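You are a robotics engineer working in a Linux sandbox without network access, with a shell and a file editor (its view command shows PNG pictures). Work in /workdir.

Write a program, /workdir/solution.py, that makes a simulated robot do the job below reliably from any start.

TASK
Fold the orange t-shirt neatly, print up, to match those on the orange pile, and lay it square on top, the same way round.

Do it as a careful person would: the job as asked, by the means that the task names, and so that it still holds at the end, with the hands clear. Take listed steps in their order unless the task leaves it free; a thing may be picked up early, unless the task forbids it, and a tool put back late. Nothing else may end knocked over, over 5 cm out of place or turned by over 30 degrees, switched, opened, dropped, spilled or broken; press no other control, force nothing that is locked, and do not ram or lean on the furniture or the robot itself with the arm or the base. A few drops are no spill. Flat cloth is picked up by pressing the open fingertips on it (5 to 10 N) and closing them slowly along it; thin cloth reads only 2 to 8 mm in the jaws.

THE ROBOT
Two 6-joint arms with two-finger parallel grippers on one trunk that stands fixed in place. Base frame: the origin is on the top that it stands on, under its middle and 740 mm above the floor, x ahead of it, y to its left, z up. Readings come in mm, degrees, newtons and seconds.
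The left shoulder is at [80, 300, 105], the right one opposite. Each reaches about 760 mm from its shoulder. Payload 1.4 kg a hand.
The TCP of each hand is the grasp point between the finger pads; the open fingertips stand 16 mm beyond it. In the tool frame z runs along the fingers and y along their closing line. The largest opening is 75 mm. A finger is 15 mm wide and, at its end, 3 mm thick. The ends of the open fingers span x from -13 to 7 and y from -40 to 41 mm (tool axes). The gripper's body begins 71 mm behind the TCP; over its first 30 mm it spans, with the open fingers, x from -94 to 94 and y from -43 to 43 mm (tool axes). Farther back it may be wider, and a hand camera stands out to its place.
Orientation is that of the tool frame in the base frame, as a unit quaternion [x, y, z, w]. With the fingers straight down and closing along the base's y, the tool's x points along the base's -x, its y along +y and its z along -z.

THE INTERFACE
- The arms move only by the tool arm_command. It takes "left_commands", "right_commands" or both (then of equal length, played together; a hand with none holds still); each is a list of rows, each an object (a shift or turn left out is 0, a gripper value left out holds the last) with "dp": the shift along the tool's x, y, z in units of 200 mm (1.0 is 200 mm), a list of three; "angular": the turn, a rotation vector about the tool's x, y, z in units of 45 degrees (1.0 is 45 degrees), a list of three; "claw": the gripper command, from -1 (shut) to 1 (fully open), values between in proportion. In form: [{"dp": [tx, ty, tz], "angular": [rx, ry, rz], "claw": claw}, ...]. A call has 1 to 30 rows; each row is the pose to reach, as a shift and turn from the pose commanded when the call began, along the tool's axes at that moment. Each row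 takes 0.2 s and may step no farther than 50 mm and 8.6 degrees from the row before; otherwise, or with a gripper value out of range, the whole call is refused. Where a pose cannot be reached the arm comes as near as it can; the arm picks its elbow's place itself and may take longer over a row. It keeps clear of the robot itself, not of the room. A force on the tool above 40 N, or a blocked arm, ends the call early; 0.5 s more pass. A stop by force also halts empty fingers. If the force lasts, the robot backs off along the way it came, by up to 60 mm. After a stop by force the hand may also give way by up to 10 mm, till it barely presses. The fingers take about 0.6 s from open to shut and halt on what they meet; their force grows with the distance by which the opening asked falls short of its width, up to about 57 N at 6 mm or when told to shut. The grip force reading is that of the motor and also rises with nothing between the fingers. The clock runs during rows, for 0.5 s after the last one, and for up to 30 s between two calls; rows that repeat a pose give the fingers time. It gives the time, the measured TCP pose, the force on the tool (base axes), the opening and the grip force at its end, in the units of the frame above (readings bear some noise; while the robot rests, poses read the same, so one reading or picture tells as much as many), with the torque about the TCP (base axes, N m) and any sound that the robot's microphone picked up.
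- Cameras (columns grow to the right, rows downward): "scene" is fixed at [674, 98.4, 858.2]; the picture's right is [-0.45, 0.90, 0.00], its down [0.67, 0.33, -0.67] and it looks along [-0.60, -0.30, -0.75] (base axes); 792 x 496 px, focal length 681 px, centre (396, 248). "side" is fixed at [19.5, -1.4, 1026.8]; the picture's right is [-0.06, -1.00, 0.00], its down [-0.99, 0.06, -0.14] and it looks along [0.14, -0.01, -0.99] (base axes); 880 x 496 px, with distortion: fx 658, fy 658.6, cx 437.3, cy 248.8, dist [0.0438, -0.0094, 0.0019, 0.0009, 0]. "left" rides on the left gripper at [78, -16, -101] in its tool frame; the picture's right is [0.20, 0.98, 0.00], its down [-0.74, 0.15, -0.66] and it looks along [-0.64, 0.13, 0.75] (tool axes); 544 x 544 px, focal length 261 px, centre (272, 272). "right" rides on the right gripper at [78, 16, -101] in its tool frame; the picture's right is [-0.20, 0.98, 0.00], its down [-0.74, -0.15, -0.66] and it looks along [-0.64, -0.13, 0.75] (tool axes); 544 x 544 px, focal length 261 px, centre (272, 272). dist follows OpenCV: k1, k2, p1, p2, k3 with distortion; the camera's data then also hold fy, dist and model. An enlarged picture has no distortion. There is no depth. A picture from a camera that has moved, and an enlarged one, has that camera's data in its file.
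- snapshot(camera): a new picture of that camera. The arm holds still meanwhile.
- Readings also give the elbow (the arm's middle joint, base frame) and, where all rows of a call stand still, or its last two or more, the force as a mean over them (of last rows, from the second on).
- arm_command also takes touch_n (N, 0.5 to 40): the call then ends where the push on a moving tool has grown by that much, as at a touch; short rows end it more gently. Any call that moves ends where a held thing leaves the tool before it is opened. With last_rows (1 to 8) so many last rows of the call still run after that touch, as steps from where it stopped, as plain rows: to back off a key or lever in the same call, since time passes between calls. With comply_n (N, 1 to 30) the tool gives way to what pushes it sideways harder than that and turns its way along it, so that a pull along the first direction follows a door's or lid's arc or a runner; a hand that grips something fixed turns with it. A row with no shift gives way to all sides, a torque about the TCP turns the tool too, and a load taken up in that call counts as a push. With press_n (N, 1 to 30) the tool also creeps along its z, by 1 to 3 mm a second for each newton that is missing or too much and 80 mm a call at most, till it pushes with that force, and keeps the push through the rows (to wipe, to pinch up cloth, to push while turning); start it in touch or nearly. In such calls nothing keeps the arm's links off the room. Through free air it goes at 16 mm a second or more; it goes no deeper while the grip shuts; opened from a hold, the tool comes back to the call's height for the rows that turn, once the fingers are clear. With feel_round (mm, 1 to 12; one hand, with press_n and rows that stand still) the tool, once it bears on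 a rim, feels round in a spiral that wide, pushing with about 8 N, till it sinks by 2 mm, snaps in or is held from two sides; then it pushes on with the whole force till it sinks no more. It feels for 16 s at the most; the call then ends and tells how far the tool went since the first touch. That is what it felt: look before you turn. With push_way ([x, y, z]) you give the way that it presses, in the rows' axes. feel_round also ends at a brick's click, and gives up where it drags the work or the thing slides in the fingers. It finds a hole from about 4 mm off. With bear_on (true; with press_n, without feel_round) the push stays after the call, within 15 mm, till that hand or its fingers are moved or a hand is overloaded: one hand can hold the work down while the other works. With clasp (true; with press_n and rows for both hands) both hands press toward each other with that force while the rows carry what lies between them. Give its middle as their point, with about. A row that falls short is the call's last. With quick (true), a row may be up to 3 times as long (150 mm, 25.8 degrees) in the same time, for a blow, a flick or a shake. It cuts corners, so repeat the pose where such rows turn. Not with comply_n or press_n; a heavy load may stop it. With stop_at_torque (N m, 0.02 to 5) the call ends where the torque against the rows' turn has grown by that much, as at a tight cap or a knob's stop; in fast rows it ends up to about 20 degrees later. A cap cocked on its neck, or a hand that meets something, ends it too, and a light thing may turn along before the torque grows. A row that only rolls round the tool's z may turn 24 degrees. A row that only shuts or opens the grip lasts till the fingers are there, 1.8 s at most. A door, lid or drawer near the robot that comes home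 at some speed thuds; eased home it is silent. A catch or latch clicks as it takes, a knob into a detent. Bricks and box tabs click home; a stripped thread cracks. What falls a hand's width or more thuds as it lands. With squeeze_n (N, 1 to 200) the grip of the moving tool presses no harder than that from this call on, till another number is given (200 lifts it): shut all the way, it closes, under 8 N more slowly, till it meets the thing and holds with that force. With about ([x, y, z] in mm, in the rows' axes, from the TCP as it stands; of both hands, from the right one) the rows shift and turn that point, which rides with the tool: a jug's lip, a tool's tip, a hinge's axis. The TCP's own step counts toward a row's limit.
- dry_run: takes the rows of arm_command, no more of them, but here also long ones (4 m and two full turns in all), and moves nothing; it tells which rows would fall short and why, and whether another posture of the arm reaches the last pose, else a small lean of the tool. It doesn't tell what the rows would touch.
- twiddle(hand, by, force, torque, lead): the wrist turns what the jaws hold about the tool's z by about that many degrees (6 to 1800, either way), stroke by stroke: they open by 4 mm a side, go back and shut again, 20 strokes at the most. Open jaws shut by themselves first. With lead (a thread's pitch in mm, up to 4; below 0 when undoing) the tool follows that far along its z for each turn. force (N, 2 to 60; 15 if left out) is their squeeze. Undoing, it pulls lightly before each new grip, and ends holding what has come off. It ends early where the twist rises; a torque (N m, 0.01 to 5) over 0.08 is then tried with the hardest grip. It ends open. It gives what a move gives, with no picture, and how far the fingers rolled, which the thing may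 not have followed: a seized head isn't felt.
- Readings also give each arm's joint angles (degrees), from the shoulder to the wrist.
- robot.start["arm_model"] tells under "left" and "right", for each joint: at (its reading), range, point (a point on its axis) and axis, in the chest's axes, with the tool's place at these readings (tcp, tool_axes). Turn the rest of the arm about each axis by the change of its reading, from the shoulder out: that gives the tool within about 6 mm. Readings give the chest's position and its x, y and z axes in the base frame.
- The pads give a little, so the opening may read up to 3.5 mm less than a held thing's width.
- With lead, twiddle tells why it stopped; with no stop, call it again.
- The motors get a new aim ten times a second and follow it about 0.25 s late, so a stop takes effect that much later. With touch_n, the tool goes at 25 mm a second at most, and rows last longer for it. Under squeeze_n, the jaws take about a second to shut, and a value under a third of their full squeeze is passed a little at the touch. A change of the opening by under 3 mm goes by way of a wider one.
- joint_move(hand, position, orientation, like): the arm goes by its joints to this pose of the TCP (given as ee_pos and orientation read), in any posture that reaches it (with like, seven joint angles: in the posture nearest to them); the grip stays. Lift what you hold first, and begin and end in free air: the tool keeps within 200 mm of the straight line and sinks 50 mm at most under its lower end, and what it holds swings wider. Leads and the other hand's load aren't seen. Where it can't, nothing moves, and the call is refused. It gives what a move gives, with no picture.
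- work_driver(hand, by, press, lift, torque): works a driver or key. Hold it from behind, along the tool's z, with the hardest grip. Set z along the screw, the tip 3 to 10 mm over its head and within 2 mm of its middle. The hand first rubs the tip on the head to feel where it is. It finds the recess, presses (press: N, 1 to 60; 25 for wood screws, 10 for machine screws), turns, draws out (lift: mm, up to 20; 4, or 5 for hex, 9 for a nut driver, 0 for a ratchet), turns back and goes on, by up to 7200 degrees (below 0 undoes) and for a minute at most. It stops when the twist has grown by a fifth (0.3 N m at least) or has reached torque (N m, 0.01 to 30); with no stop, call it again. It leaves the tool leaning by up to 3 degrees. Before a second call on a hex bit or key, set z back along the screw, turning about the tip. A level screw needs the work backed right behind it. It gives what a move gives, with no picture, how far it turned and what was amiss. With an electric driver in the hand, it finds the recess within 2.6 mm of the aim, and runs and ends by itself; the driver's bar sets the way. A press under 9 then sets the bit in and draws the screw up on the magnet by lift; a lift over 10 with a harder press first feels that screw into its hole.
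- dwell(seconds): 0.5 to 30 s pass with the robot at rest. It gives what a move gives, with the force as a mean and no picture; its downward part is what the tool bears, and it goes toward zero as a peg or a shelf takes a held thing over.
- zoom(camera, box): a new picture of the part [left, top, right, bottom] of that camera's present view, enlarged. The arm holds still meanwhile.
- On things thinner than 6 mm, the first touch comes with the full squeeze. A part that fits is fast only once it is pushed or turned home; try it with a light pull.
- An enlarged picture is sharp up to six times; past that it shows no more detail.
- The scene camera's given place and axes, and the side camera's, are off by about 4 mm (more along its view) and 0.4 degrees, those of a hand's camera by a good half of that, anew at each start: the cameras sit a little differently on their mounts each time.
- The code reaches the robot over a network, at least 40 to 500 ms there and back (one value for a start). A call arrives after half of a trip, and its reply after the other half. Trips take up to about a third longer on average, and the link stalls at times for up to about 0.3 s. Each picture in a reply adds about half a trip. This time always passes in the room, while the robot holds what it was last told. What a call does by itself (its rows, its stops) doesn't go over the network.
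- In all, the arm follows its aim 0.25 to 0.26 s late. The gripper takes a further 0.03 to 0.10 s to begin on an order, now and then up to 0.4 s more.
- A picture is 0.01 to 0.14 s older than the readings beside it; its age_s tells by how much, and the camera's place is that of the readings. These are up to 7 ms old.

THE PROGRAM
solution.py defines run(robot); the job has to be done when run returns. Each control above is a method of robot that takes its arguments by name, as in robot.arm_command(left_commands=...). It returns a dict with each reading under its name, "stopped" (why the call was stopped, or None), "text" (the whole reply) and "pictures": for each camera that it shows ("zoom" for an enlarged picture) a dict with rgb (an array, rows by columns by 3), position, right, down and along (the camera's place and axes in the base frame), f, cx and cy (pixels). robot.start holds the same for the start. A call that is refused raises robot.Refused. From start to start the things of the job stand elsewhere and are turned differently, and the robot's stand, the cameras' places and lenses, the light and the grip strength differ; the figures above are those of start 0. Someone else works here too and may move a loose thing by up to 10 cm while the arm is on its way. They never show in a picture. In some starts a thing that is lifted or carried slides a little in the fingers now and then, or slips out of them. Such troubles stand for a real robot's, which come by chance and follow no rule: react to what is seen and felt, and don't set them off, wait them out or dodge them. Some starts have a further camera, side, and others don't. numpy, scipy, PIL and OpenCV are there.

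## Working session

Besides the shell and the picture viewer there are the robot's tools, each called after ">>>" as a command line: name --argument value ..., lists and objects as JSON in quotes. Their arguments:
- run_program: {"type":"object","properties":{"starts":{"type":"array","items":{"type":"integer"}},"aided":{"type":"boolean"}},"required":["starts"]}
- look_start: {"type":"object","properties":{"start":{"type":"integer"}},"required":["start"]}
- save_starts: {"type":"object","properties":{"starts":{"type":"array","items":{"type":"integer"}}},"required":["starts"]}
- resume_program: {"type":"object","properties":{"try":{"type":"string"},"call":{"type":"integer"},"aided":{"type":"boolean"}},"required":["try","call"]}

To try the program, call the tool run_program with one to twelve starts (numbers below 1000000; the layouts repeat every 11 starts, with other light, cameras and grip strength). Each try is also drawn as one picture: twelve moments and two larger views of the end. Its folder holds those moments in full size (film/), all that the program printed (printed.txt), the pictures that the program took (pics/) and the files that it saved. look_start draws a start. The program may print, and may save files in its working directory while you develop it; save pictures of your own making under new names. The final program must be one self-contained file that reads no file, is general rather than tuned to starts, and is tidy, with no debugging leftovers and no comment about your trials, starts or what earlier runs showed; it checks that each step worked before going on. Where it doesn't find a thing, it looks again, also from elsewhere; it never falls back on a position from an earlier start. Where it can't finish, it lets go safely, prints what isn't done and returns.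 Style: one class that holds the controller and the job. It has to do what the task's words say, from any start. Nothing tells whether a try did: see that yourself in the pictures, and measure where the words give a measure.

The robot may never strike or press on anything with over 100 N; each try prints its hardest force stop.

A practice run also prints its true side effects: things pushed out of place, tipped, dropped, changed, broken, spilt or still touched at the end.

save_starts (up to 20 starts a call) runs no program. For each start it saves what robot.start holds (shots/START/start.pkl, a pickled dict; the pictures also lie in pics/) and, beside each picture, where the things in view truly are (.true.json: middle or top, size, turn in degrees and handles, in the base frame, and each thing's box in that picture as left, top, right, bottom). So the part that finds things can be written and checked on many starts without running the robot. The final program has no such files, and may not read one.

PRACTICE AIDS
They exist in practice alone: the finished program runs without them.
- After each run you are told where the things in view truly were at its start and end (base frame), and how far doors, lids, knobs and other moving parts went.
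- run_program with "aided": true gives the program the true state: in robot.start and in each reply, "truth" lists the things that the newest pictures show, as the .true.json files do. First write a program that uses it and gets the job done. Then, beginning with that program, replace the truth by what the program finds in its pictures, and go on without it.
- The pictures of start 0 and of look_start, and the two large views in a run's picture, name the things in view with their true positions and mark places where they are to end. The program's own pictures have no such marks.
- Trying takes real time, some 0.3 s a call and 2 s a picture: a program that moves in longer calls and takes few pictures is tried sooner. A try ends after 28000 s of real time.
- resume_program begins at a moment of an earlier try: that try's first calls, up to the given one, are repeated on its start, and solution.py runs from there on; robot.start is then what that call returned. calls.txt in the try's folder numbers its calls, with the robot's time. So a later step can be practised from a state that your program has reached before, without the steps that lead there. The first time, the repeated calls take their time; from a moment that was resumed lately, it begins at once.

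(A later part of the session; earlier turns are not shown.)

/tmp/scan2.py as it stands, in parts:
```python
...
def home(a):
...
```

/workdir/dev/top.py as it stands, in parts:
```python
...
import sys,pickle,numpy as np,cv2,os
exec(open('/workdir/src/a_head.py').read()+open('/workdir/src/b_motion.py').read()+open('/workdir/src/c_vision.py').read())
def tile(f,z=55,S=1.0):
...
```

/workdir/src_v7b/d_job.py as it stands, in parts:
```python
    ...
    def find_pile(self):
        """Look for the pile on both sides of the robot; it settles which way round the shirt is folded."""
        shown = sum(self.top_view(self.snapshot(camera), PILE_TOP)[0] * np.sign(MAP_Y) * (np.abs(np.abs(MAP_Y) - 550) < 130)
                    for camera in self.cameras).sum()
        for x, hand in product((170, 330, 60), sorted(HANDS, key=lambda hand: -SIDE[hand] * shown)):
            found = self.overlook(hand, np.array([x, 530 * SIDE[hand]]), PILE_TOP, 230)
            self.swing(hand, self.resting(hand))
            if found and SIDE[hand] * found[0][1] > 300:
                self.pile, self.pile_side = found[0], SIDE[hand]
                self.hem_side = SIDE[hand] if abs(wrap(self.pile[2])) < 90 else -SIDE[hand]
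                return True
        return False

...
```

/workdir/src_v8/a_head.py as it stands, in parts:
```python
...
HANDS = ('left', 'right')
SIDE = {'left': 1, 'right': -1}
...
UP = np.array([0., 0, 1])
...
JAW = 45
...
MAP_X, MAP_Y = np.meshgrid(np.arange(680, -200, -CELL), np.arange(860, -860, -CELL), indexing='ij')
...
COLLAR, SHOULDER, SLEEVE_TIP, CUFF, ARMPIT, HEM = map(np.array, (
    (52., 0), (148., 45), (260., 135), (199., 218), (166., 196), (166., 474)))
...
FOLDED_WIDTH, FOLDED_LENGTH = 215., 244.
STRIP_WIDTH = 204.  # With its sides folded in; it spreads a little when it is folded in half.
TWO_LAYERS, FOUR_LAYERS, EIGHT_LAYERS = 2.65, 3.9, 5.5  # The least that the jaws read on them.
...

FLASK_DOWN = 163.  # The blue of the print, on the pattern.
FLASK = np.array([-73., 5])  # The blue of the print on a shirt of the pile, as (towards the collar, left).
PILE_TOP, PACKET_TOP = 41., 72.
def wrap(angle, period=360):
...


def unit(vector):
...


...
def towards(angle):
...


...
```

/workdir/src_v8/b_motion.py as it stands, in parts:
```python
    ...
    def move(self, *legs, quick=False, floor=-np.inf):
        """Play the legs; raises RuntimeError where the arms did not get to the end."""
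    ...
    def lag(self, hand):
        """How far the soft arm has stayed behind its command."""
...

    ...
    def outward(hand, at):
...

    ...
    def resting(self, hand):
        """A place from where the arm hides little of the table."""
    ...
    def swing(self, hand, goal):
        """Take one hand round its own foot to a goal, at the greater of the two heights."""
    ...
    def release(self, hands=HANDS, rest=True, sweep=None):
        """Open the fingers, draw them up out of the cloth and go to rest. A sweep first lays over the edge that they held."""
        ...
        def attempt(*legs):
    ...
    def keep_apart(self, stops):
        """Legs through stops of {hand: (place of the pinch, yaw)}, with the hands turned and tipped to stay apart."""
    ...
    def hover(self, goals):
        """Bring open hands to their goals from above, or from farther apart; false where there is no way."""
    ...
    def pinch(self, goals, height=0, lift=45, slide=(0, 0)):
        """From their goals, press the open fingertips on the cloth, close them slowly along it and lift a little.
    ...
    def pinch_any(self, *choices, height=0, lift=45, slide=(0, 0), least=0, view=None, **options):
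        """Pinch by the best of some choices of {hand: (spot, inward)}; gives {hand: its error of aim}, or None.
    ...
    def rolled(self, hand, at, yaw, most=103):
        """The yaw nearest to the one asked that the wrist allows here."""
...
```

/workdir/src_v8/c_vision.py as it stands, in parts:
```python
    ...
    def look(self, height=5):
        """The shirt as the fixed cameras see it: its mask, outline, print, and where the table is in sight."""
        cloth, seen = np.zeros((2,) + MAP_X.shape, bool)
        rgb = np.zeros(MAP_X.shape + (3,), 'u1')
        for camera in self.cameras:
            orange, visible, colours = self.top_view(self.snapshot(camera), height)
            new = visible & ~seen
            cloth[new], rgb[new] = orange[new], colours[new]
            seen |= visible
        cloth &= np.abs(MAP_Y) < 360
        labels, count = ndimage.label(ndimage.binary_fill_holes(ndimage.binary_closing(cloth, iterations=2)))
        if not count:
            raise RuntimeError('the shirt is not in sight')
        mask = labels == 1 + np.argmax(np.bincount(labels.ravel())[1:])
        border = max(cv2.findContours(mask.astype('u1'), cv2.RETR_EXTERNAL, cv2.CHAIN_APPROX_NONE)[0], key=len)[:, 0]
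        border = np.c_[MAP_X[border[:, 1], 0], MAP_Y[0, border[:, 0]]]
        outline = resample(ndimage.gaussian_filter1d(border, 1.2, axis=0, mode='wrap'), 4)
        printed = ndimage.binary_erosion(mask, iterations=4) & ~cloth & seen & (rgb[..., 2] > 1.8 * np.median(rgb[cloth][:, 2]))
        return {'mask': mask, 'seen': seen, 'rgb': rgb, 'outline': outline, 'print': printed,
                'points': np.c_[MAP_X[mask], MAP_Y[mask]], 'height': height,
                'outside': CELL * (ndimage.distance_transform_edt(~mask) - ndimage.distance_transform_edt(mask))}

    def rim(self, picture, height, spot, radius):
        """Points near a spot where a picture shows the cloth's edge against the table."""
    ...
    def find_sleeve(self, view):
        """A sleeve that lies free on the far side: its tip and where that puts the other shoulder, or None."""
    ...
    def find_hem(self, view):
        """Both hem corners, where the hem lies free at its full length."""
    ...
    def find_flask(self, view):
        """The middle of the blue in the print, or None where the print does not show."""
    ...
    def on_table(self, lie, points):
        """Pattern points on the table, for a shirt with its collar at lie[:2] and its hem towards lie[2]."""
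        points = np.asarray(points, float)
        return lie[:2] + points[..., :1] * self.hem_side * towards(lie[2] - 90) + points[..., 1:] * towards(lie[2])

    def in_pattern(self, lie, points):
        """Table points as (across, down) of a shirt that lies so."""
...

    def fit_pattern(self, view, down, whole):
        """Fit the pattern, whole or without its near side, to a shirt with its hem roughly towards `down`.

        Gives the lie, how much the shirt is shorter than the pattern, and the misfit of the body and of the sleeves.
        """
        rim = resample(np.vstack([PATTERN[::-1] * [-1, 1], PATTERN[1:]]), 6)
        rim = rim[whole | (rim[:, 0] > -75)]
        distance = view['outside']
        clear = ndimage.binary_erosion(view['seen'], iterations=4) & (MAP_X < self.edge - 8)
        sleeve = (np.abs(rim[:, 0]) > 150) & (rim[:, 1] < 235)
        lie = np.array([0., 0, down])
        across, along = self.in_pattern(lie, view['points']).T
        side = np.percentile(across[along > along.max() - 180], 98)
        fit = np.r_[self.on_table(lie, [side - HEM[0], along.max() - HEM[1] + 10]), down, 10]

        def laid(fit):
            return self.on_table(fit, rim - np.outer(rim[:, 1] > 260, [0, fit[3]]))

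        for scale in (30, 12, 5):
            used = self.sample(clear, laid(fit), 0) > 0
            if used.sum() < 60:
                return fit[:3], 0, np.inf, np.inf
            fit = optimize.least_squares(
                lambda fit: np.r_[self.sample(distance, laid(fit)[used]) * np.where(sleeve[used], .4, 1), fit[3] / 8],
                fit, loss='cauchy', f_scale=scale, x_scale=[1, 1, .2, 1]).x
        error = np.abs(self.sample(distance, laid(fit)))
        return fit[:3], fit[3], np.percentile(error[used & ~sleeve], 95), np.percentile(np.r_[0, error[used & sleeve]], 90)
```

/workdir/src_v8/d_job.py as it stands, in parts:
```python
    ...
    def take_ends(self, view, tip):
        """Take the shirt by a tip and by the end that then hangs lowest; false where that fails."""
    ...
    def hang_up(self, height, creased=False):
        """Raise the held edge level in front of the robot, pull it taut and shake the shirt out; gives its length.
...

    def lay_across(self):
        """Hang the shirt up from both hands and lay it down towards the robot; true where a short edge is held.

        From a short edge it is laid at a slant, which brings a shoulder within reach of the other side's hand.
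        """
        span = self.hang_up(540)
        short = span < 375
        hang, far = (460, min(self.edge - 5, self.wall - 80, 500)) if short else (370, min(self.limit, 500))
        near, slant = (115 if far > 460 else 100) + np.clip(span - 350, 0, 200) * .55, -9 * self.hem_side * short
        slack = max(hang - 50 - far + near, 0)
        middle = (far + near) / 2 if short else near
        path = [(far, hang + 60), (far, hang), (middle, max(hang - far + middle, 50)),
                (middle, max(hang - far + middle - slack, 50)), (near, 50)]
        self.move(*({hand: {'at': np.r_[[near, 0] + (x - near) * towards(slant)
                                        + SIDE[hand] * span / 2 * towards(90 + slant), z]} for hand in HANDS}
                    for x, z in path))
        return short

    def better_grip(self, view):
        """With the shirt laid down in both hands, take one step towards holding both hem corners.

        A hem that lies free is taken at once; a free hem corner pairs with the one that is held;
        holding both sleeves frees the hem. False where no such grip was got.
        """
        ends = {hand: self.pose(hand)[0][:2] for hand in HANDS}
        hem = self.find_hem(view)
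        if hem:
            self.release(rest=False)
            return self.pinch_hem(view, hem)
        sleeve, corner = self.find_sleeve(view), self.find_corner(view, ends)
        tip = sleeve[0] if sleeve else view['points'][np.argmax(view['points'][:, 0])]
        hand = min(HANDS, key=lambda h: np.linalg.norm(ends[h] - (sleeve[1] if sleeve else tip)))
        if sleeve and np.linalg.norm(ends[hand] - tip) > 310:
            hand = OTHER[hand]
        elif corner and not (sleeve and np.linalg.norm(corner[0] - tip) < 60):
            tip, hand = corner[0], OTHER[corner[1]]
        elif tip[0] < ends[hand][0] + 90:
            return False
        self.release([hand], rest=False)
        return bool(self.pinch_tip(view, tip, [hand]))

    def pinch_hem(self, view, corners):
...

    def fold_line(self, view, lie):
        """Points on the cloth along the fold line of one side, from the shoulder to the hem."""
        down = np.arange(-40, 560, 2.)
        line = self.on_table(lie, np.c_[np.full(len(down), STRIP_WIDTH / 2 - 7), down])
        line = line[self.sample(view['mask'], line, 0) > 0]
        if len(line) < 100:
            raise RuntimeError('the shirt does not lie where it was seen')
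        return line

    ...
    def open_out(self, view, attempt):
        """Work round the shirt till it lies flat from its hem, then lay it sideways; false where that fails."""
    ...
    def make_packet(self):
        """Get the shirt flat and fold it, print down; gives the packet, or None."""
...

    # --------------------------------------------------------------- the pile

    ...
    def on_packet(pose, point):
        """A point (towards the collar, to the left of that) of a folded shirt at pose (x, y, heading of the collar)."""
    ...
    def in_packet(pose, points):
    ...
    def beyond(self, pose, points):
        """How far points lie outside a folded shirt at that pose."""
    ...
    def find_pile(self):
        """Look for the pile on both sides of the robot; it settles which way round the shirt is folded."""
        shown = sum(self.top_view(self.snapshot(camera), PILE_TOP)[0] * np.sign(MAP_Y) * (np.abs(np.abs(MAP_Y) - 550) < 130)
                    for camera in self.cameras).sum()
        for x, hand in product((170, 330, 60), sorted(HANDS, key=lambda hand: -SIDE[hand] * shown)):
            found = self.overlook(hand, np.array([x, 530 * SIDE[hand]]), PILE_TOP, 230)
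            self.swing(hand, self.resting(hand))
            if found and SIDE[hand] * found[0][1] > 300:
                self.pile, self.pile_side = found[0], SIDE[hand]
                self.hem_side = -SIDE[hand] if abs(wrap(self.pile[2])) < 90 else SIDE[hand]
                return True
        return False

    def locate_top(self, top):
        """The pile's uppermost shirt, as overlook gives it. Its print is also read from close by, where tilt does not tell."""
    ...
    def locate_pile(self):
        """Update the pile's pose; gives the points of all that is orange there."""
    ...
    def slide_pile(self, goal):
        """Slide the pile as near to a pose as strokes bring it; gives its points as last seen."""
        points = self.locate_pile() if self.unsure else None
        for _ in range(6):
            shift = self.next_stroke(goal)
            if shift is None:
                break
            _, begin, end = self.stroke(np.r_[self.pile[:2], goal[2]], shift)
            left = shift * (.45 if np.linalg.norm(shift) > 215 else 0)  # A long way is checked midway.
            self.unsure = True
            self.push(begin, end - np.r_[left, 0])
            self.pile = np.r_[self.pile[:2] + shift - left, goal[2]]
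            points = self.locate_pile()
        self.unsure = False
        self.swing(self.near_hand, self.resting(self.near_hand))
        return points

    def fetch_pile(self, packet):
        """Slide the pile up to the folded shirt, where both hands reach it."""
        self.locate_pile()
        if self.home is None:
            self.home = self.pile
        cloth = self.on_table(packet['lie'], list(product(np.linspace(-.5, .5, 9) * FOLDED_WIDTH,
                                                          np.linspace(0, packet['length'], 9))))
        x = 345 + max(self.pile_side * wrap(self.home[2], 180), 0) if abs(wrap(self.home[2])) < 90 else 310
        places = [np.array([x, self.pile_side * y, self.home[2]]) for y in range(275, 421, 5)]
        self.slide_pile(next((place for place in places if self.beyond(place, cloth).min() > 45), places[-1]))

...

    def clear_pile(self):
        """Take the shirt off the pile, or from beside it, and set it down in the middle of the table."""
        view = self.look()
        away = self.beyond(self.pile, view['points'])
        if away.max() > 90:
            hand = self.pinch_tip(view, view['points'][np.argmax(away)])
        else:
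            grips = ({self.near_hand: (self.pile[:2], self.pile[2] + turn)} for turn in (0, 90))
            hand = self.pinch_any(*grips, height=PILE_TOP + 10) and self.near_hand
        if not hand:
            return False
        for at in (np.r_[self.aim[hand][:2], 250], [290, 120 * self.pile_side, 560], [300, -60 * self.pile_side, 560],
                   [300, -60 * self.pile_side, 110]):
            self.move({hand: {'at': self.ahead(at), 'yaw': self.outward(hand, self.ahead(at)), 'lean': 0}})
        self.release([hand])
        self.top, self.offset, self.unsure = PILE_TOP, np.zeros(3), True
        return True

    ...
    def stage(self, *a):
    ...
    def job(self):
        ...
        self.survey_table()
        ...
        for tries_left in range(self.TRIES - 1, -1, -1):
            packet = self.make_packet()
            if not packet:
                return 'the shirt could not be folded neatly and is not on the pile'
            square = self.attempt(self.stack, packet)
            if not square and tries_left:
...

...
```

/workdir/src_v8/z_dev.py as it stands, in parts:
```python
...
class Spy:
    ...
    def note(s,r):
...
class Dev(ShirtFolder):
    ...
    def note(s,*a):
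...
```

View /workdir/v/m.jpg

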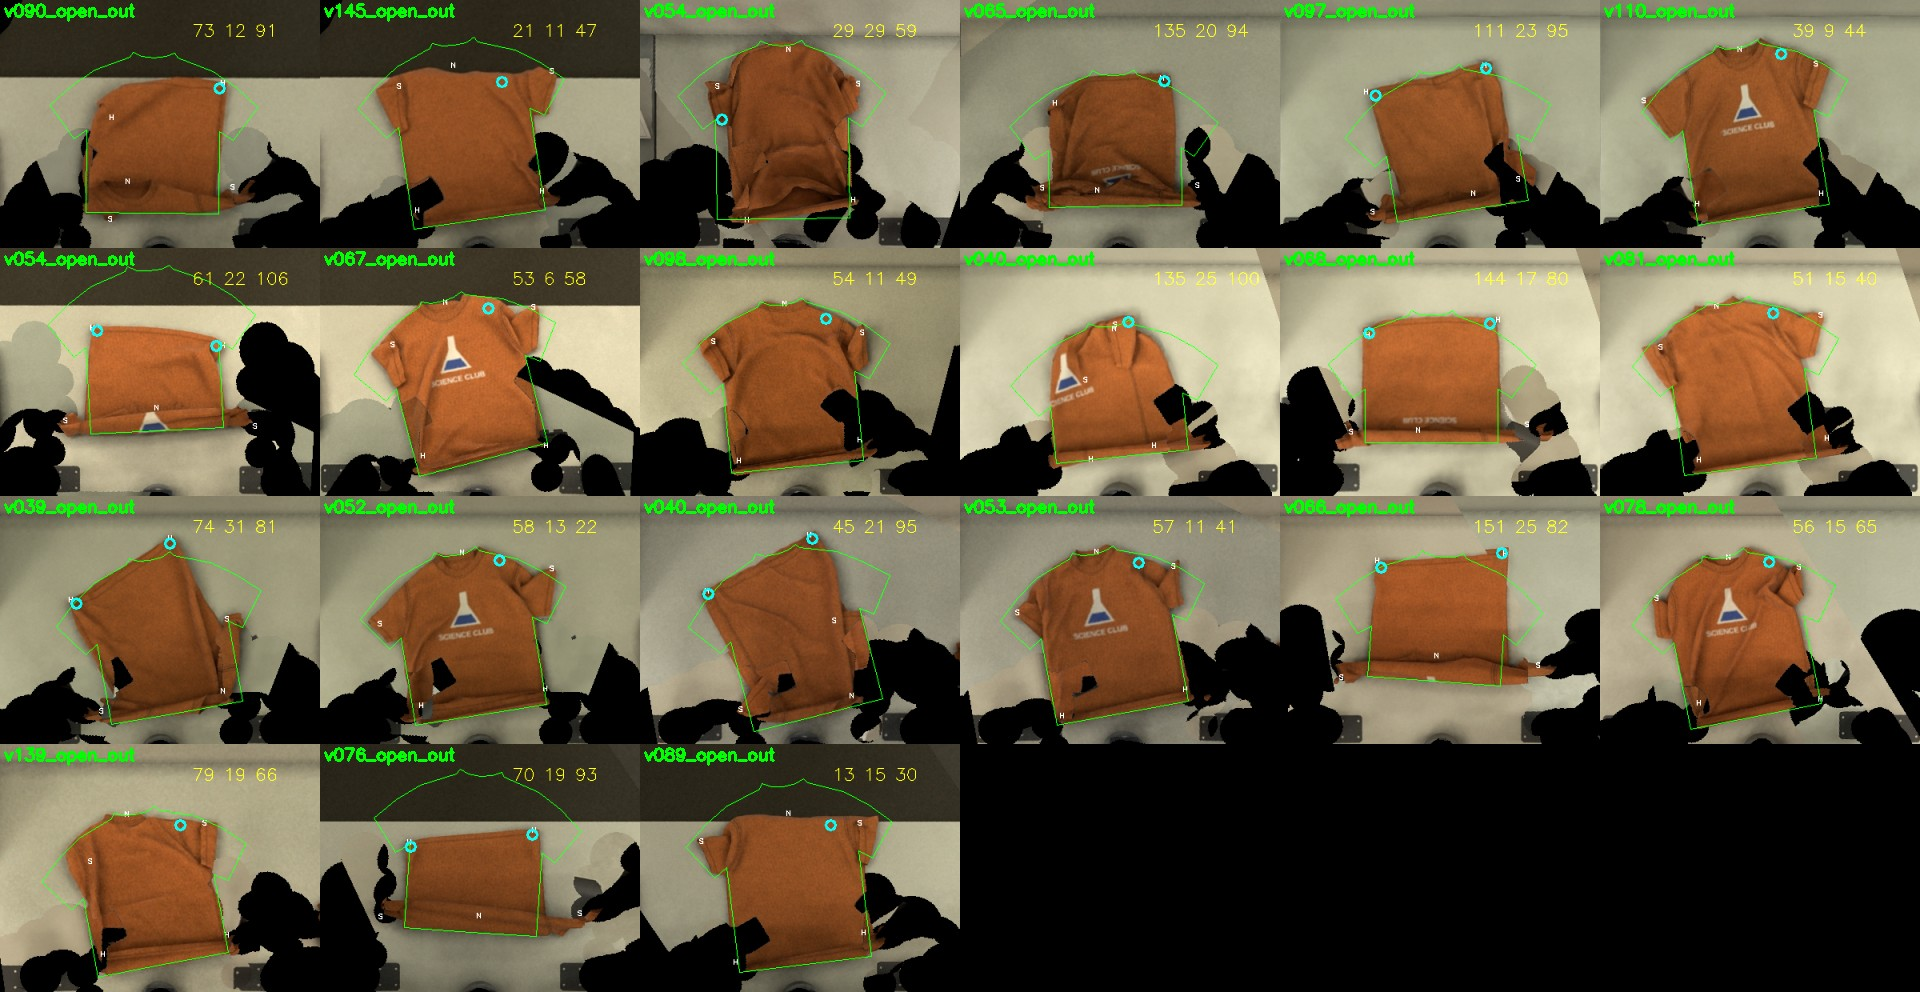

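```bash
cd /workdir; cat dev/ed.py; python3 - <<'EOF'
import re
s=open('src/d_job.py').read()
def cut(a,b):
    i=s.index(a); j=s.index(b,i); return s[i:j]
head=s[:s.index('    def lay_across(self):')]
better=cut('    def better_grip','    def fold_line')
pile=cut('    # --------------------------------------------------------------- the pile','    def fetch_pile')
tail=s[s.index('    def clear_pile'):]
lay='''    def lay_down(self, span, path, middle=0):
        """Take the hands, side by side, through (x, z) points."""
        self.move(*({hand: {'at': (at := [x, middle + SIDE[hand] * span / 2, z]), 'yaw': self.rolled(hand, at, self.aim[hand][3])}
                     for hand in HANDS} for x, z in path))

    def lay_across(self, away=False):
        """Hang the shirt up from both hands and lay it down towards the robot, or away; true where a short edge is held."""
        span = self.hang_up(540)
        short = span < 375
        hang, far = (460, min(self.edge - 5, self.wall - 80, 500)) if short else (370, min(self.limit, 500))
        near = (115 if far > 460 else 100) + np.clip(span - 350, 0, 200) * .55
        first, last = (175, far) if away else (far, near)
        middle = (first + last) / 2 if short else last
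        height, slack = hang - abs(middle - first), max(hang - 50 - abs(last - first), 0)
        self.lay_down(span, [(first, hang + 60), (first, hang), (middle, max(height, 50)),
                             (middle, max(height - slack, 50)), (last, 50)])
        return short

'''
fold='''    def open_out(self, attempt):
        """Work round the shirt till it lies flat, print up; gives the heading of its hem, or None."""
        view = self.look()
        hem, sleeve = self.find_hem(view), self.find_sleeve(view)
        outermost = view['points'][np.argmax(view['points'] @ towards(70 * np.sin(2.4 * attempt)))]
        down = None
        if self.pinch_hem(view, hem) if hem else self.take_ends(view, sleeve[0] if sleeve and attempt else outermost):
            for _ in range(7):
                short = self.lay_across()
                view = self.look()
                _, slack, body, sleeves = self.fit_pattern(view, 180)
                if short and body < 32 and sleeves < 72 and slack < 160:
                    down = 180 if self.find_flask(view) is not None else 0
                    if not down:
                        self.lay_across(away=True)
                    break
                if not self.better_grip(view):
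                    break
            self.release()
        return down

    # ----------------------------------------------------------------- folding

    def centred(self, view, down):
        """The lie of a shirt with its hem towards `down`, by its print."""
        flask = self.find_flask(view)
        if flask is None:
            raise RuntimeError('the print does not show')
        return np.r_[flask - FLASK_DOWN * towards(down), down]

    def halve(self, down):
        """Hang the flat shirt up by its middle and lay it with its lower half under; gives it as measure does."""
        view = self.look()
        lie = self.centred(view, self.fit_pattern(view, down)[0][2])
        across, along = self.in_pattern(lie, view['points']).T
        sides = np.percentile(across[np.abs(along - MIDDLE - 10) < 10], [1, 99])
        if np.abs(np.abs(sides) - HEM[0]).max() > 45:
            raise RuntimeError('the shirt does not lie flat')
        spots = sorted(self.on_table(lie, np.c_[sides + [30, -30], [MIDDLE] * 2]), key=lambda spot: -spot[1])
        if not self.pinch_any({hand: (spot, lie[2] + 90) for hand, spot in zip(HANDS, spots)},
                              play=10, least=TWO_LAYERS, view=view):
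            raise RuntimeError('the middle could not be pinched')
        span, way = self.hang_up(330, creased=True), towards(down)[0]
        self.lay_down(span, [(310 + way * (110 - back), z) for back, z in HALVING], way * self.hem_side * 85)
        self.release()
        return self.measure(down)

    def measure(self, down):
        """The shirt folded in half, with its fold roughly towards `down`: the view of it, its pose and its length."""
        view = self.look(10)
        slices = np.arange(-85, 86, 10)
        for _ in range(3):
            lie = self.centred(view, down)
            across, along = self.in_pattern(lie, view['points']).T
            ends = np.array([along[np.abs(across - middle) < 3].max(initial=0) for middle in slices])
            slope, bottom = np.polyfit(slices, ends, 1)
            down += np.degrees(np.arctan(slope))
        top = np.percentile(along[np.abs(across) < 75], .3)
        self.note('measured', lie, top, bottom, np.std(ends), across.min(), across.max())
        self.stage('half', self.on_table(lie, (0, 120)), 270)
        if abs(bottom - top - FOLDED_LENGTH) > 20 or not -22 < top < 18 or np.std(ends) > 7:
            raise RuntimeError('the shirt did not fold neatly in half')
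        return {'view': view, 'pose': np.r_[self.on_table(lie, (0, (top + bottom) / 2)), down + 180],
                'length': bottom - top, 'flask': FLASK_DOWN - (top + bottom) / 2}

    def take_side(self, half, side, turn):
        """Pinch both ends of the fold line on the shirt's left (1) or right side, in a way that allows for a turn.

        Gives the hold: the line's middle with the collar's heading, and the hands' places and yaws from there.
        """
        line = np.r_[self.on_packet(half['pose'], (0, side * SIDE_FOLD)), half['pose'][2]]
        ends = dict(zip(HANDS[::-self.hem_side], ([half['length'] / 2 - 48, 0], [13 - half['length'] / 2, 0])))
        grips = {}
        for hand, end in ends.items():
            spot = self.on_packet(line, end)
            back = min(line[2], line[2] + 180, key=lambda yaw: abs(wrap(yaw + turn / 2 - self.outward(hand, spot))))
            grips[hand] = spot, back
        errors = self.pinch_any(grips, lift=20, play=12, backs=[0], least=FOUR_LAYERS, view=half['view'])
        if not errors:
            raise RuntimeError('the side could not be pinched')
        return {'line': line, 'side': side, 'ends': {hand: np.array(end) for hand, end in ends.items()},
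                'errors': {hand: self.in_packet(line, line[:2] + error) for hand, error in errors.items()},
                'yaws': {hand: self.aim[hand][3] - line[2] for hand in HANDS}}

    def stop(self, hold, line, z, error=0):
        """The hands' (place, yaw) for holding the shirt's side along a line, with a share of their error at the pinch."""
        tips = {hand: np.r_[self.on_packet(line, end + (1 - error) * 5 * unit(end) - error * hold['errors'][hand]), z]
                for hand, end in hold['ends'].items()}
        return {hand: (tip, self.rolled(hand, tip, hold['yaws'][hand] + line[2])) for hand, tip in tips.items()}

    def follow(self, legs):
        """Carry the cloth in both hands leg by leg, making up for the arms' sag but not for the cloth's pull."""
        for leg in legs:
            along = unit(leg['left']['at'] - leg['right']['at'])
            pull = (self.lag('left') - self.lag('right')) @ along / 2 * along
            self.move({**{hand: {**leg[hand], 'at': leg[hand]['at'] + .7 * (self.lag(hand) - SIDE[hand] * pull)}
                          for hand in HANDS}, 'step': 25})
            if not all(map(self.holds, HANDS)):
                raise RuntimeError('the shirt slipped from a hand')

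    def fold_sides(self, hold, target, path, height=0):
        """Hang the shirt up by the held side and lay it at a pose: the other side first, then the body back over it.

        The held side's sleeve trails under the body. Gives the hands' last goals.
        """
        begin, side = hold['line'], hold['side']
        target = np.r_[target[:2], begin[2] + wrap(target[2] - begin[2])]
        lines = [np.r_[self.on_packet(target, (0, side * (SIDE_FOLD - back))), target[2]] for back, _ in path]
        peeled = np.r_[self.on_packet(begin, (0, -side * 90)), begin[2]]
        stops = [self.stop(hold, begin + k * (peeled - begin), hold.get('height', 0) + z, 1)
                 for k, z in ((.2, 70), (.5, 130), (.8, 190), (1, 250), (1, 310), (1, 365))]
        stops += [self.stop(hold, peeled + k * (lines[0] - peeled), height + path[0][1], 1 - k)
                  for k in np.linspace(0, 1, 2 + int(abs(target[2] - begin[2]) / 10))]
        legs = self.keep_apart(stops + [self.stop(hold, line, height + z) for line, (_, z) in zip(lines[1:], path[1:])])
        self.move(*({**leg, 'step': 30} for leg in legs[:len(stops)]))
        self.stage('hang', target, 300)
        self.follow(legs[len(stops):len(stops) + 3])
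        self.stage('zed', target, 220)
        self.follow(legs[len(stops) + 3:] + legs[-1:])
        self.stage('lay', target, 200)
        self.release()
        hold.update(line=lines[-1], height=height, errors=dict.fromkeys(HANDS, np.zeros(2)))
        return legs[-1]

    def set_aside(self, half):
        """Lay the halved shirt sideways, off the pile's side, which leaves the middle of the table to the pile."""
        target = np.array([min(self.limit - 8, 440) - SIDE_FOLD, -160 * self.pile_side, -90 * self.hem_side])
        self.fold_sides(self.take_side(half, self.hem_side, wrap(target[2] - half['pose'][2])), target, ASIDE)
        return self.measure(target[2] + 180)

    def prepare(self, attempt):
        """Get the shirt flat, folded in half and set aside; gives it as measure does, or None."""
        down = self.open_out(attempt)
        return None if down is None else self.set_aside(self.halve(down))

'''
stack='''    def fetch_pile(self, half):
        """Slide the pile up to the halved shirt, where both hands reach it one behind the other."""
        self.locate_pile()
        if self.home is None:
            self.home = self.pile
        x = 325 + .3 * self.pile_side * wrap(self.home[2], 180)
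        places = [np.array([x, self.pile_side * y, self.home[2]]) for y in range(115, 201, 5)]
        cloth = half['view']['outline']
        self.slide_pile(next((place for place in places if self.beyond(place, cloth).min() > 45), places[-1]))

    def return_pile(self):
        """Slide the pile back to where it stood; true where it is there."""
        self.slide_pile(self.home)
        return np.linalg.norm(self.pile[:2] - self.home[:2]) < 35

    # ----------------------------------------------------------------- stacking

    def misfit(self, half):
        """How the folded shirt lies on the pile: the shift and turn that it is off by, and its worst measure in mm."""
        seen, points = self.locate_top(PACKET_TOP)
        self.swing(self.near_hand, self.resting(self.near_hand))
        self.top, self.offset = PACKET_TOP, np.r_[self.in_packet(self.pile, seen[:2]), wrap(seen[2] - self.pile[2])]
        size = np.array([FOLDED_LENGTH, FOLDED_WIDTH]) / 2
        outline = np.percentile(self.in_packet(self.pile, self.on_packet(seen, points.T[..., None])), [.2, 99.8], axis=0)
        over = outline * [[-1], [1]] - size
        flask = self.in_packet(self.pile, self.on_packet(seen, FLASK)) + [half['flask'], 0]
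        shift = (flask + over[1] - over[0]) / 2
        worst = max(over.max(), .8 * np.abs(flask).max(), 2 * abs(self.offset[2]), over.sum(0).max() - 8)
        self.stage('laid', self.pile, 190)
        self.note('laid', self.offset, 'flask', flask, 'over', over, worst)
        return np.r_[shift, self.offset[2]], worst

    def stack(self, half):
        """Fold the halved shirt's sides under as it is laid on the pile, and again where it is off; true where it lies square."""
        self.fetch_pile(half)
        half, target = self.measure(half['pose'][2] + 180), self.pile
        hold = self.take_side(half, -self.hem_side, wrap(target[2] - half['pose'][2]))
        for count in range(3):
            goals = self.fold_sides(hold, target, STACKING, PILE_TOP)
            off, worst = self.misfit(half)
            if worst < self.RELAY or worst > 60 or count == 2:
                break
            if not self.attempt(self.pinch_again, goals):
                worst = self.misfit(half)[1]
                break
            target = np.r_[self.on_packet(target, -off), target[2] - off[2]]
        return worst < 24

    RELAY = 20

    def pinch_again(self, goals):
        """Take the folded shirt on the pile again where the hands let go of it."""
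        if not self.hover({hand: {**goal, 'at': goal['at'] + 55 * UP, 'jaw': JAW} for hand, goal in goals.items()}):
            raise RuntimeError('the hands cannot get back to the side')
        self.pinch(goals, PILE_TOP, 20)
        if not all(map(self.holds, HANDS)):
            raise RuntimeError('the side could not be pinched')
        return True

'''
tail=tail.replace('''            packet = self.make_packet()
            if not packet:
''','''            half = next(filter(None, (self.attempt(self.prepare, attempt) for attempt in range(8))), None)
            if not half:
''').replace('self.stack, packet','self.stack, half')
pile=pile.replace('-SIDE[hand] if abs(wrap(self.pile[2])) < 90 else SIDE[hand]','SIDE[hand] if abs(wrap(self.pile[2])) < 90 else -SIDE[hand]').replace('for _ in range(6):\n            shift','for _ in range(9):\n            shift')
open('src/d_job.py','w').write(head+lay+better+fold+pile+stack+tail)

s=open('src/a_head.py').read()
i=s.index('STRIP_WIDTH ='); j=s.index('FLASK_DOWN =')
s=s[:i]+'''MIDDLE, SIDE_FOLD = 241., 105.  # Where it is folded: down from the collar, and across from its middle.
TWO_LAYERS, FOUR_LAYERS = 2.65, 3.9  # The least that the jaws read on them.

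# The fingertips' ways in laying the shirt down, as (distance from where they end, height).
HALVING = [(220, 300), (220, 235), (160, 190), (100, 135), (45, 75), (0, 34)]
ASIDE = [(170, 385), (185, 350), (225, 305), (235, 262), (170, 200), (100, 135), (40, 72), (0, 24)]
STACKING = [(87, 385), (87, 358), (160, 270), (232, 190), (140, 150), (62, 108), (12, 52), (-2, 24)]

'''+s[j:]
open('src/a_head.py','w').write(s)

s=open('src/c_vision.py').read()
s=s.replace('''points[..., :1] * self.hem_side * towards(lie[2] - 90)''','''points[..., :1] * towards(lie[2] - 90)''')
s=s.replace('def fit_pattern(self, view, down, whole):','def fit_pattern(self, view, down):').replace('Fit the pattern, whole or without its near side, to','Fit the pattern to').replace("        rim = rim[whole | (rim[:, 0] > -75)]\n","")
s=s.replace("        cloth &= np.abs(MAP_Y) < 360\n","        cloth &= (np.abs(MAP_Y) < 380) & (self.beyond(self.pile, np.dstack([MAP_X, MAP_Y])) > 22)\n")
open('src/c_vision.py','w').write(s)
EOF
grep -n "slide\|sweep" src/b_motion.py
```

```text
def sub(f,a,b):
    f='/workdir/src/'+f; s=open(f).read(); assert s.count(a)==1,(f,a,s.count(a)); open(f,'w').write(s.replace(a,b))
def between(f,a,b,new):
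    f='/workdir/src/'+f; s=open(f).read(); i=s.index(a); j=s.index(b,i) if b else len(s); open(f,'w').write(s[:i]+new+s[j:])
146:    def release(self, hands=HANDS, rest=True, sweep=None):
147:        """Open the fingers, draw them up out of the cloth and go to rest. A sweep first lays over the edge that they held."""
148:        legs = [{**{hand: {'by': UP, 'jaw': JAW if sweep is None else 26} for hand in hands}, 'rows': 3}]
149:        if sweep is not None:
150:            legs.append({**{hand: {'by': np.r_[sweep, 0]} for hand in hands}, 'step': 15})
259:    def pinch(self, goals, height=0, lift=45, slide=(0, 0)):
262:        A slide of the hands while they close keeps one finger where it is, so that it does not draw the cloth along.
266:        def above(rise, pressing, shift=slide, **more):
282:    def pinch_any(self, *choices, height=0, lift=45, slide=(0, 0), least=0, view=None, **options):
297:                self.pinch(goals, height, lift, slide)
304:                        self.pinch(thin, height, lift, slide)
```

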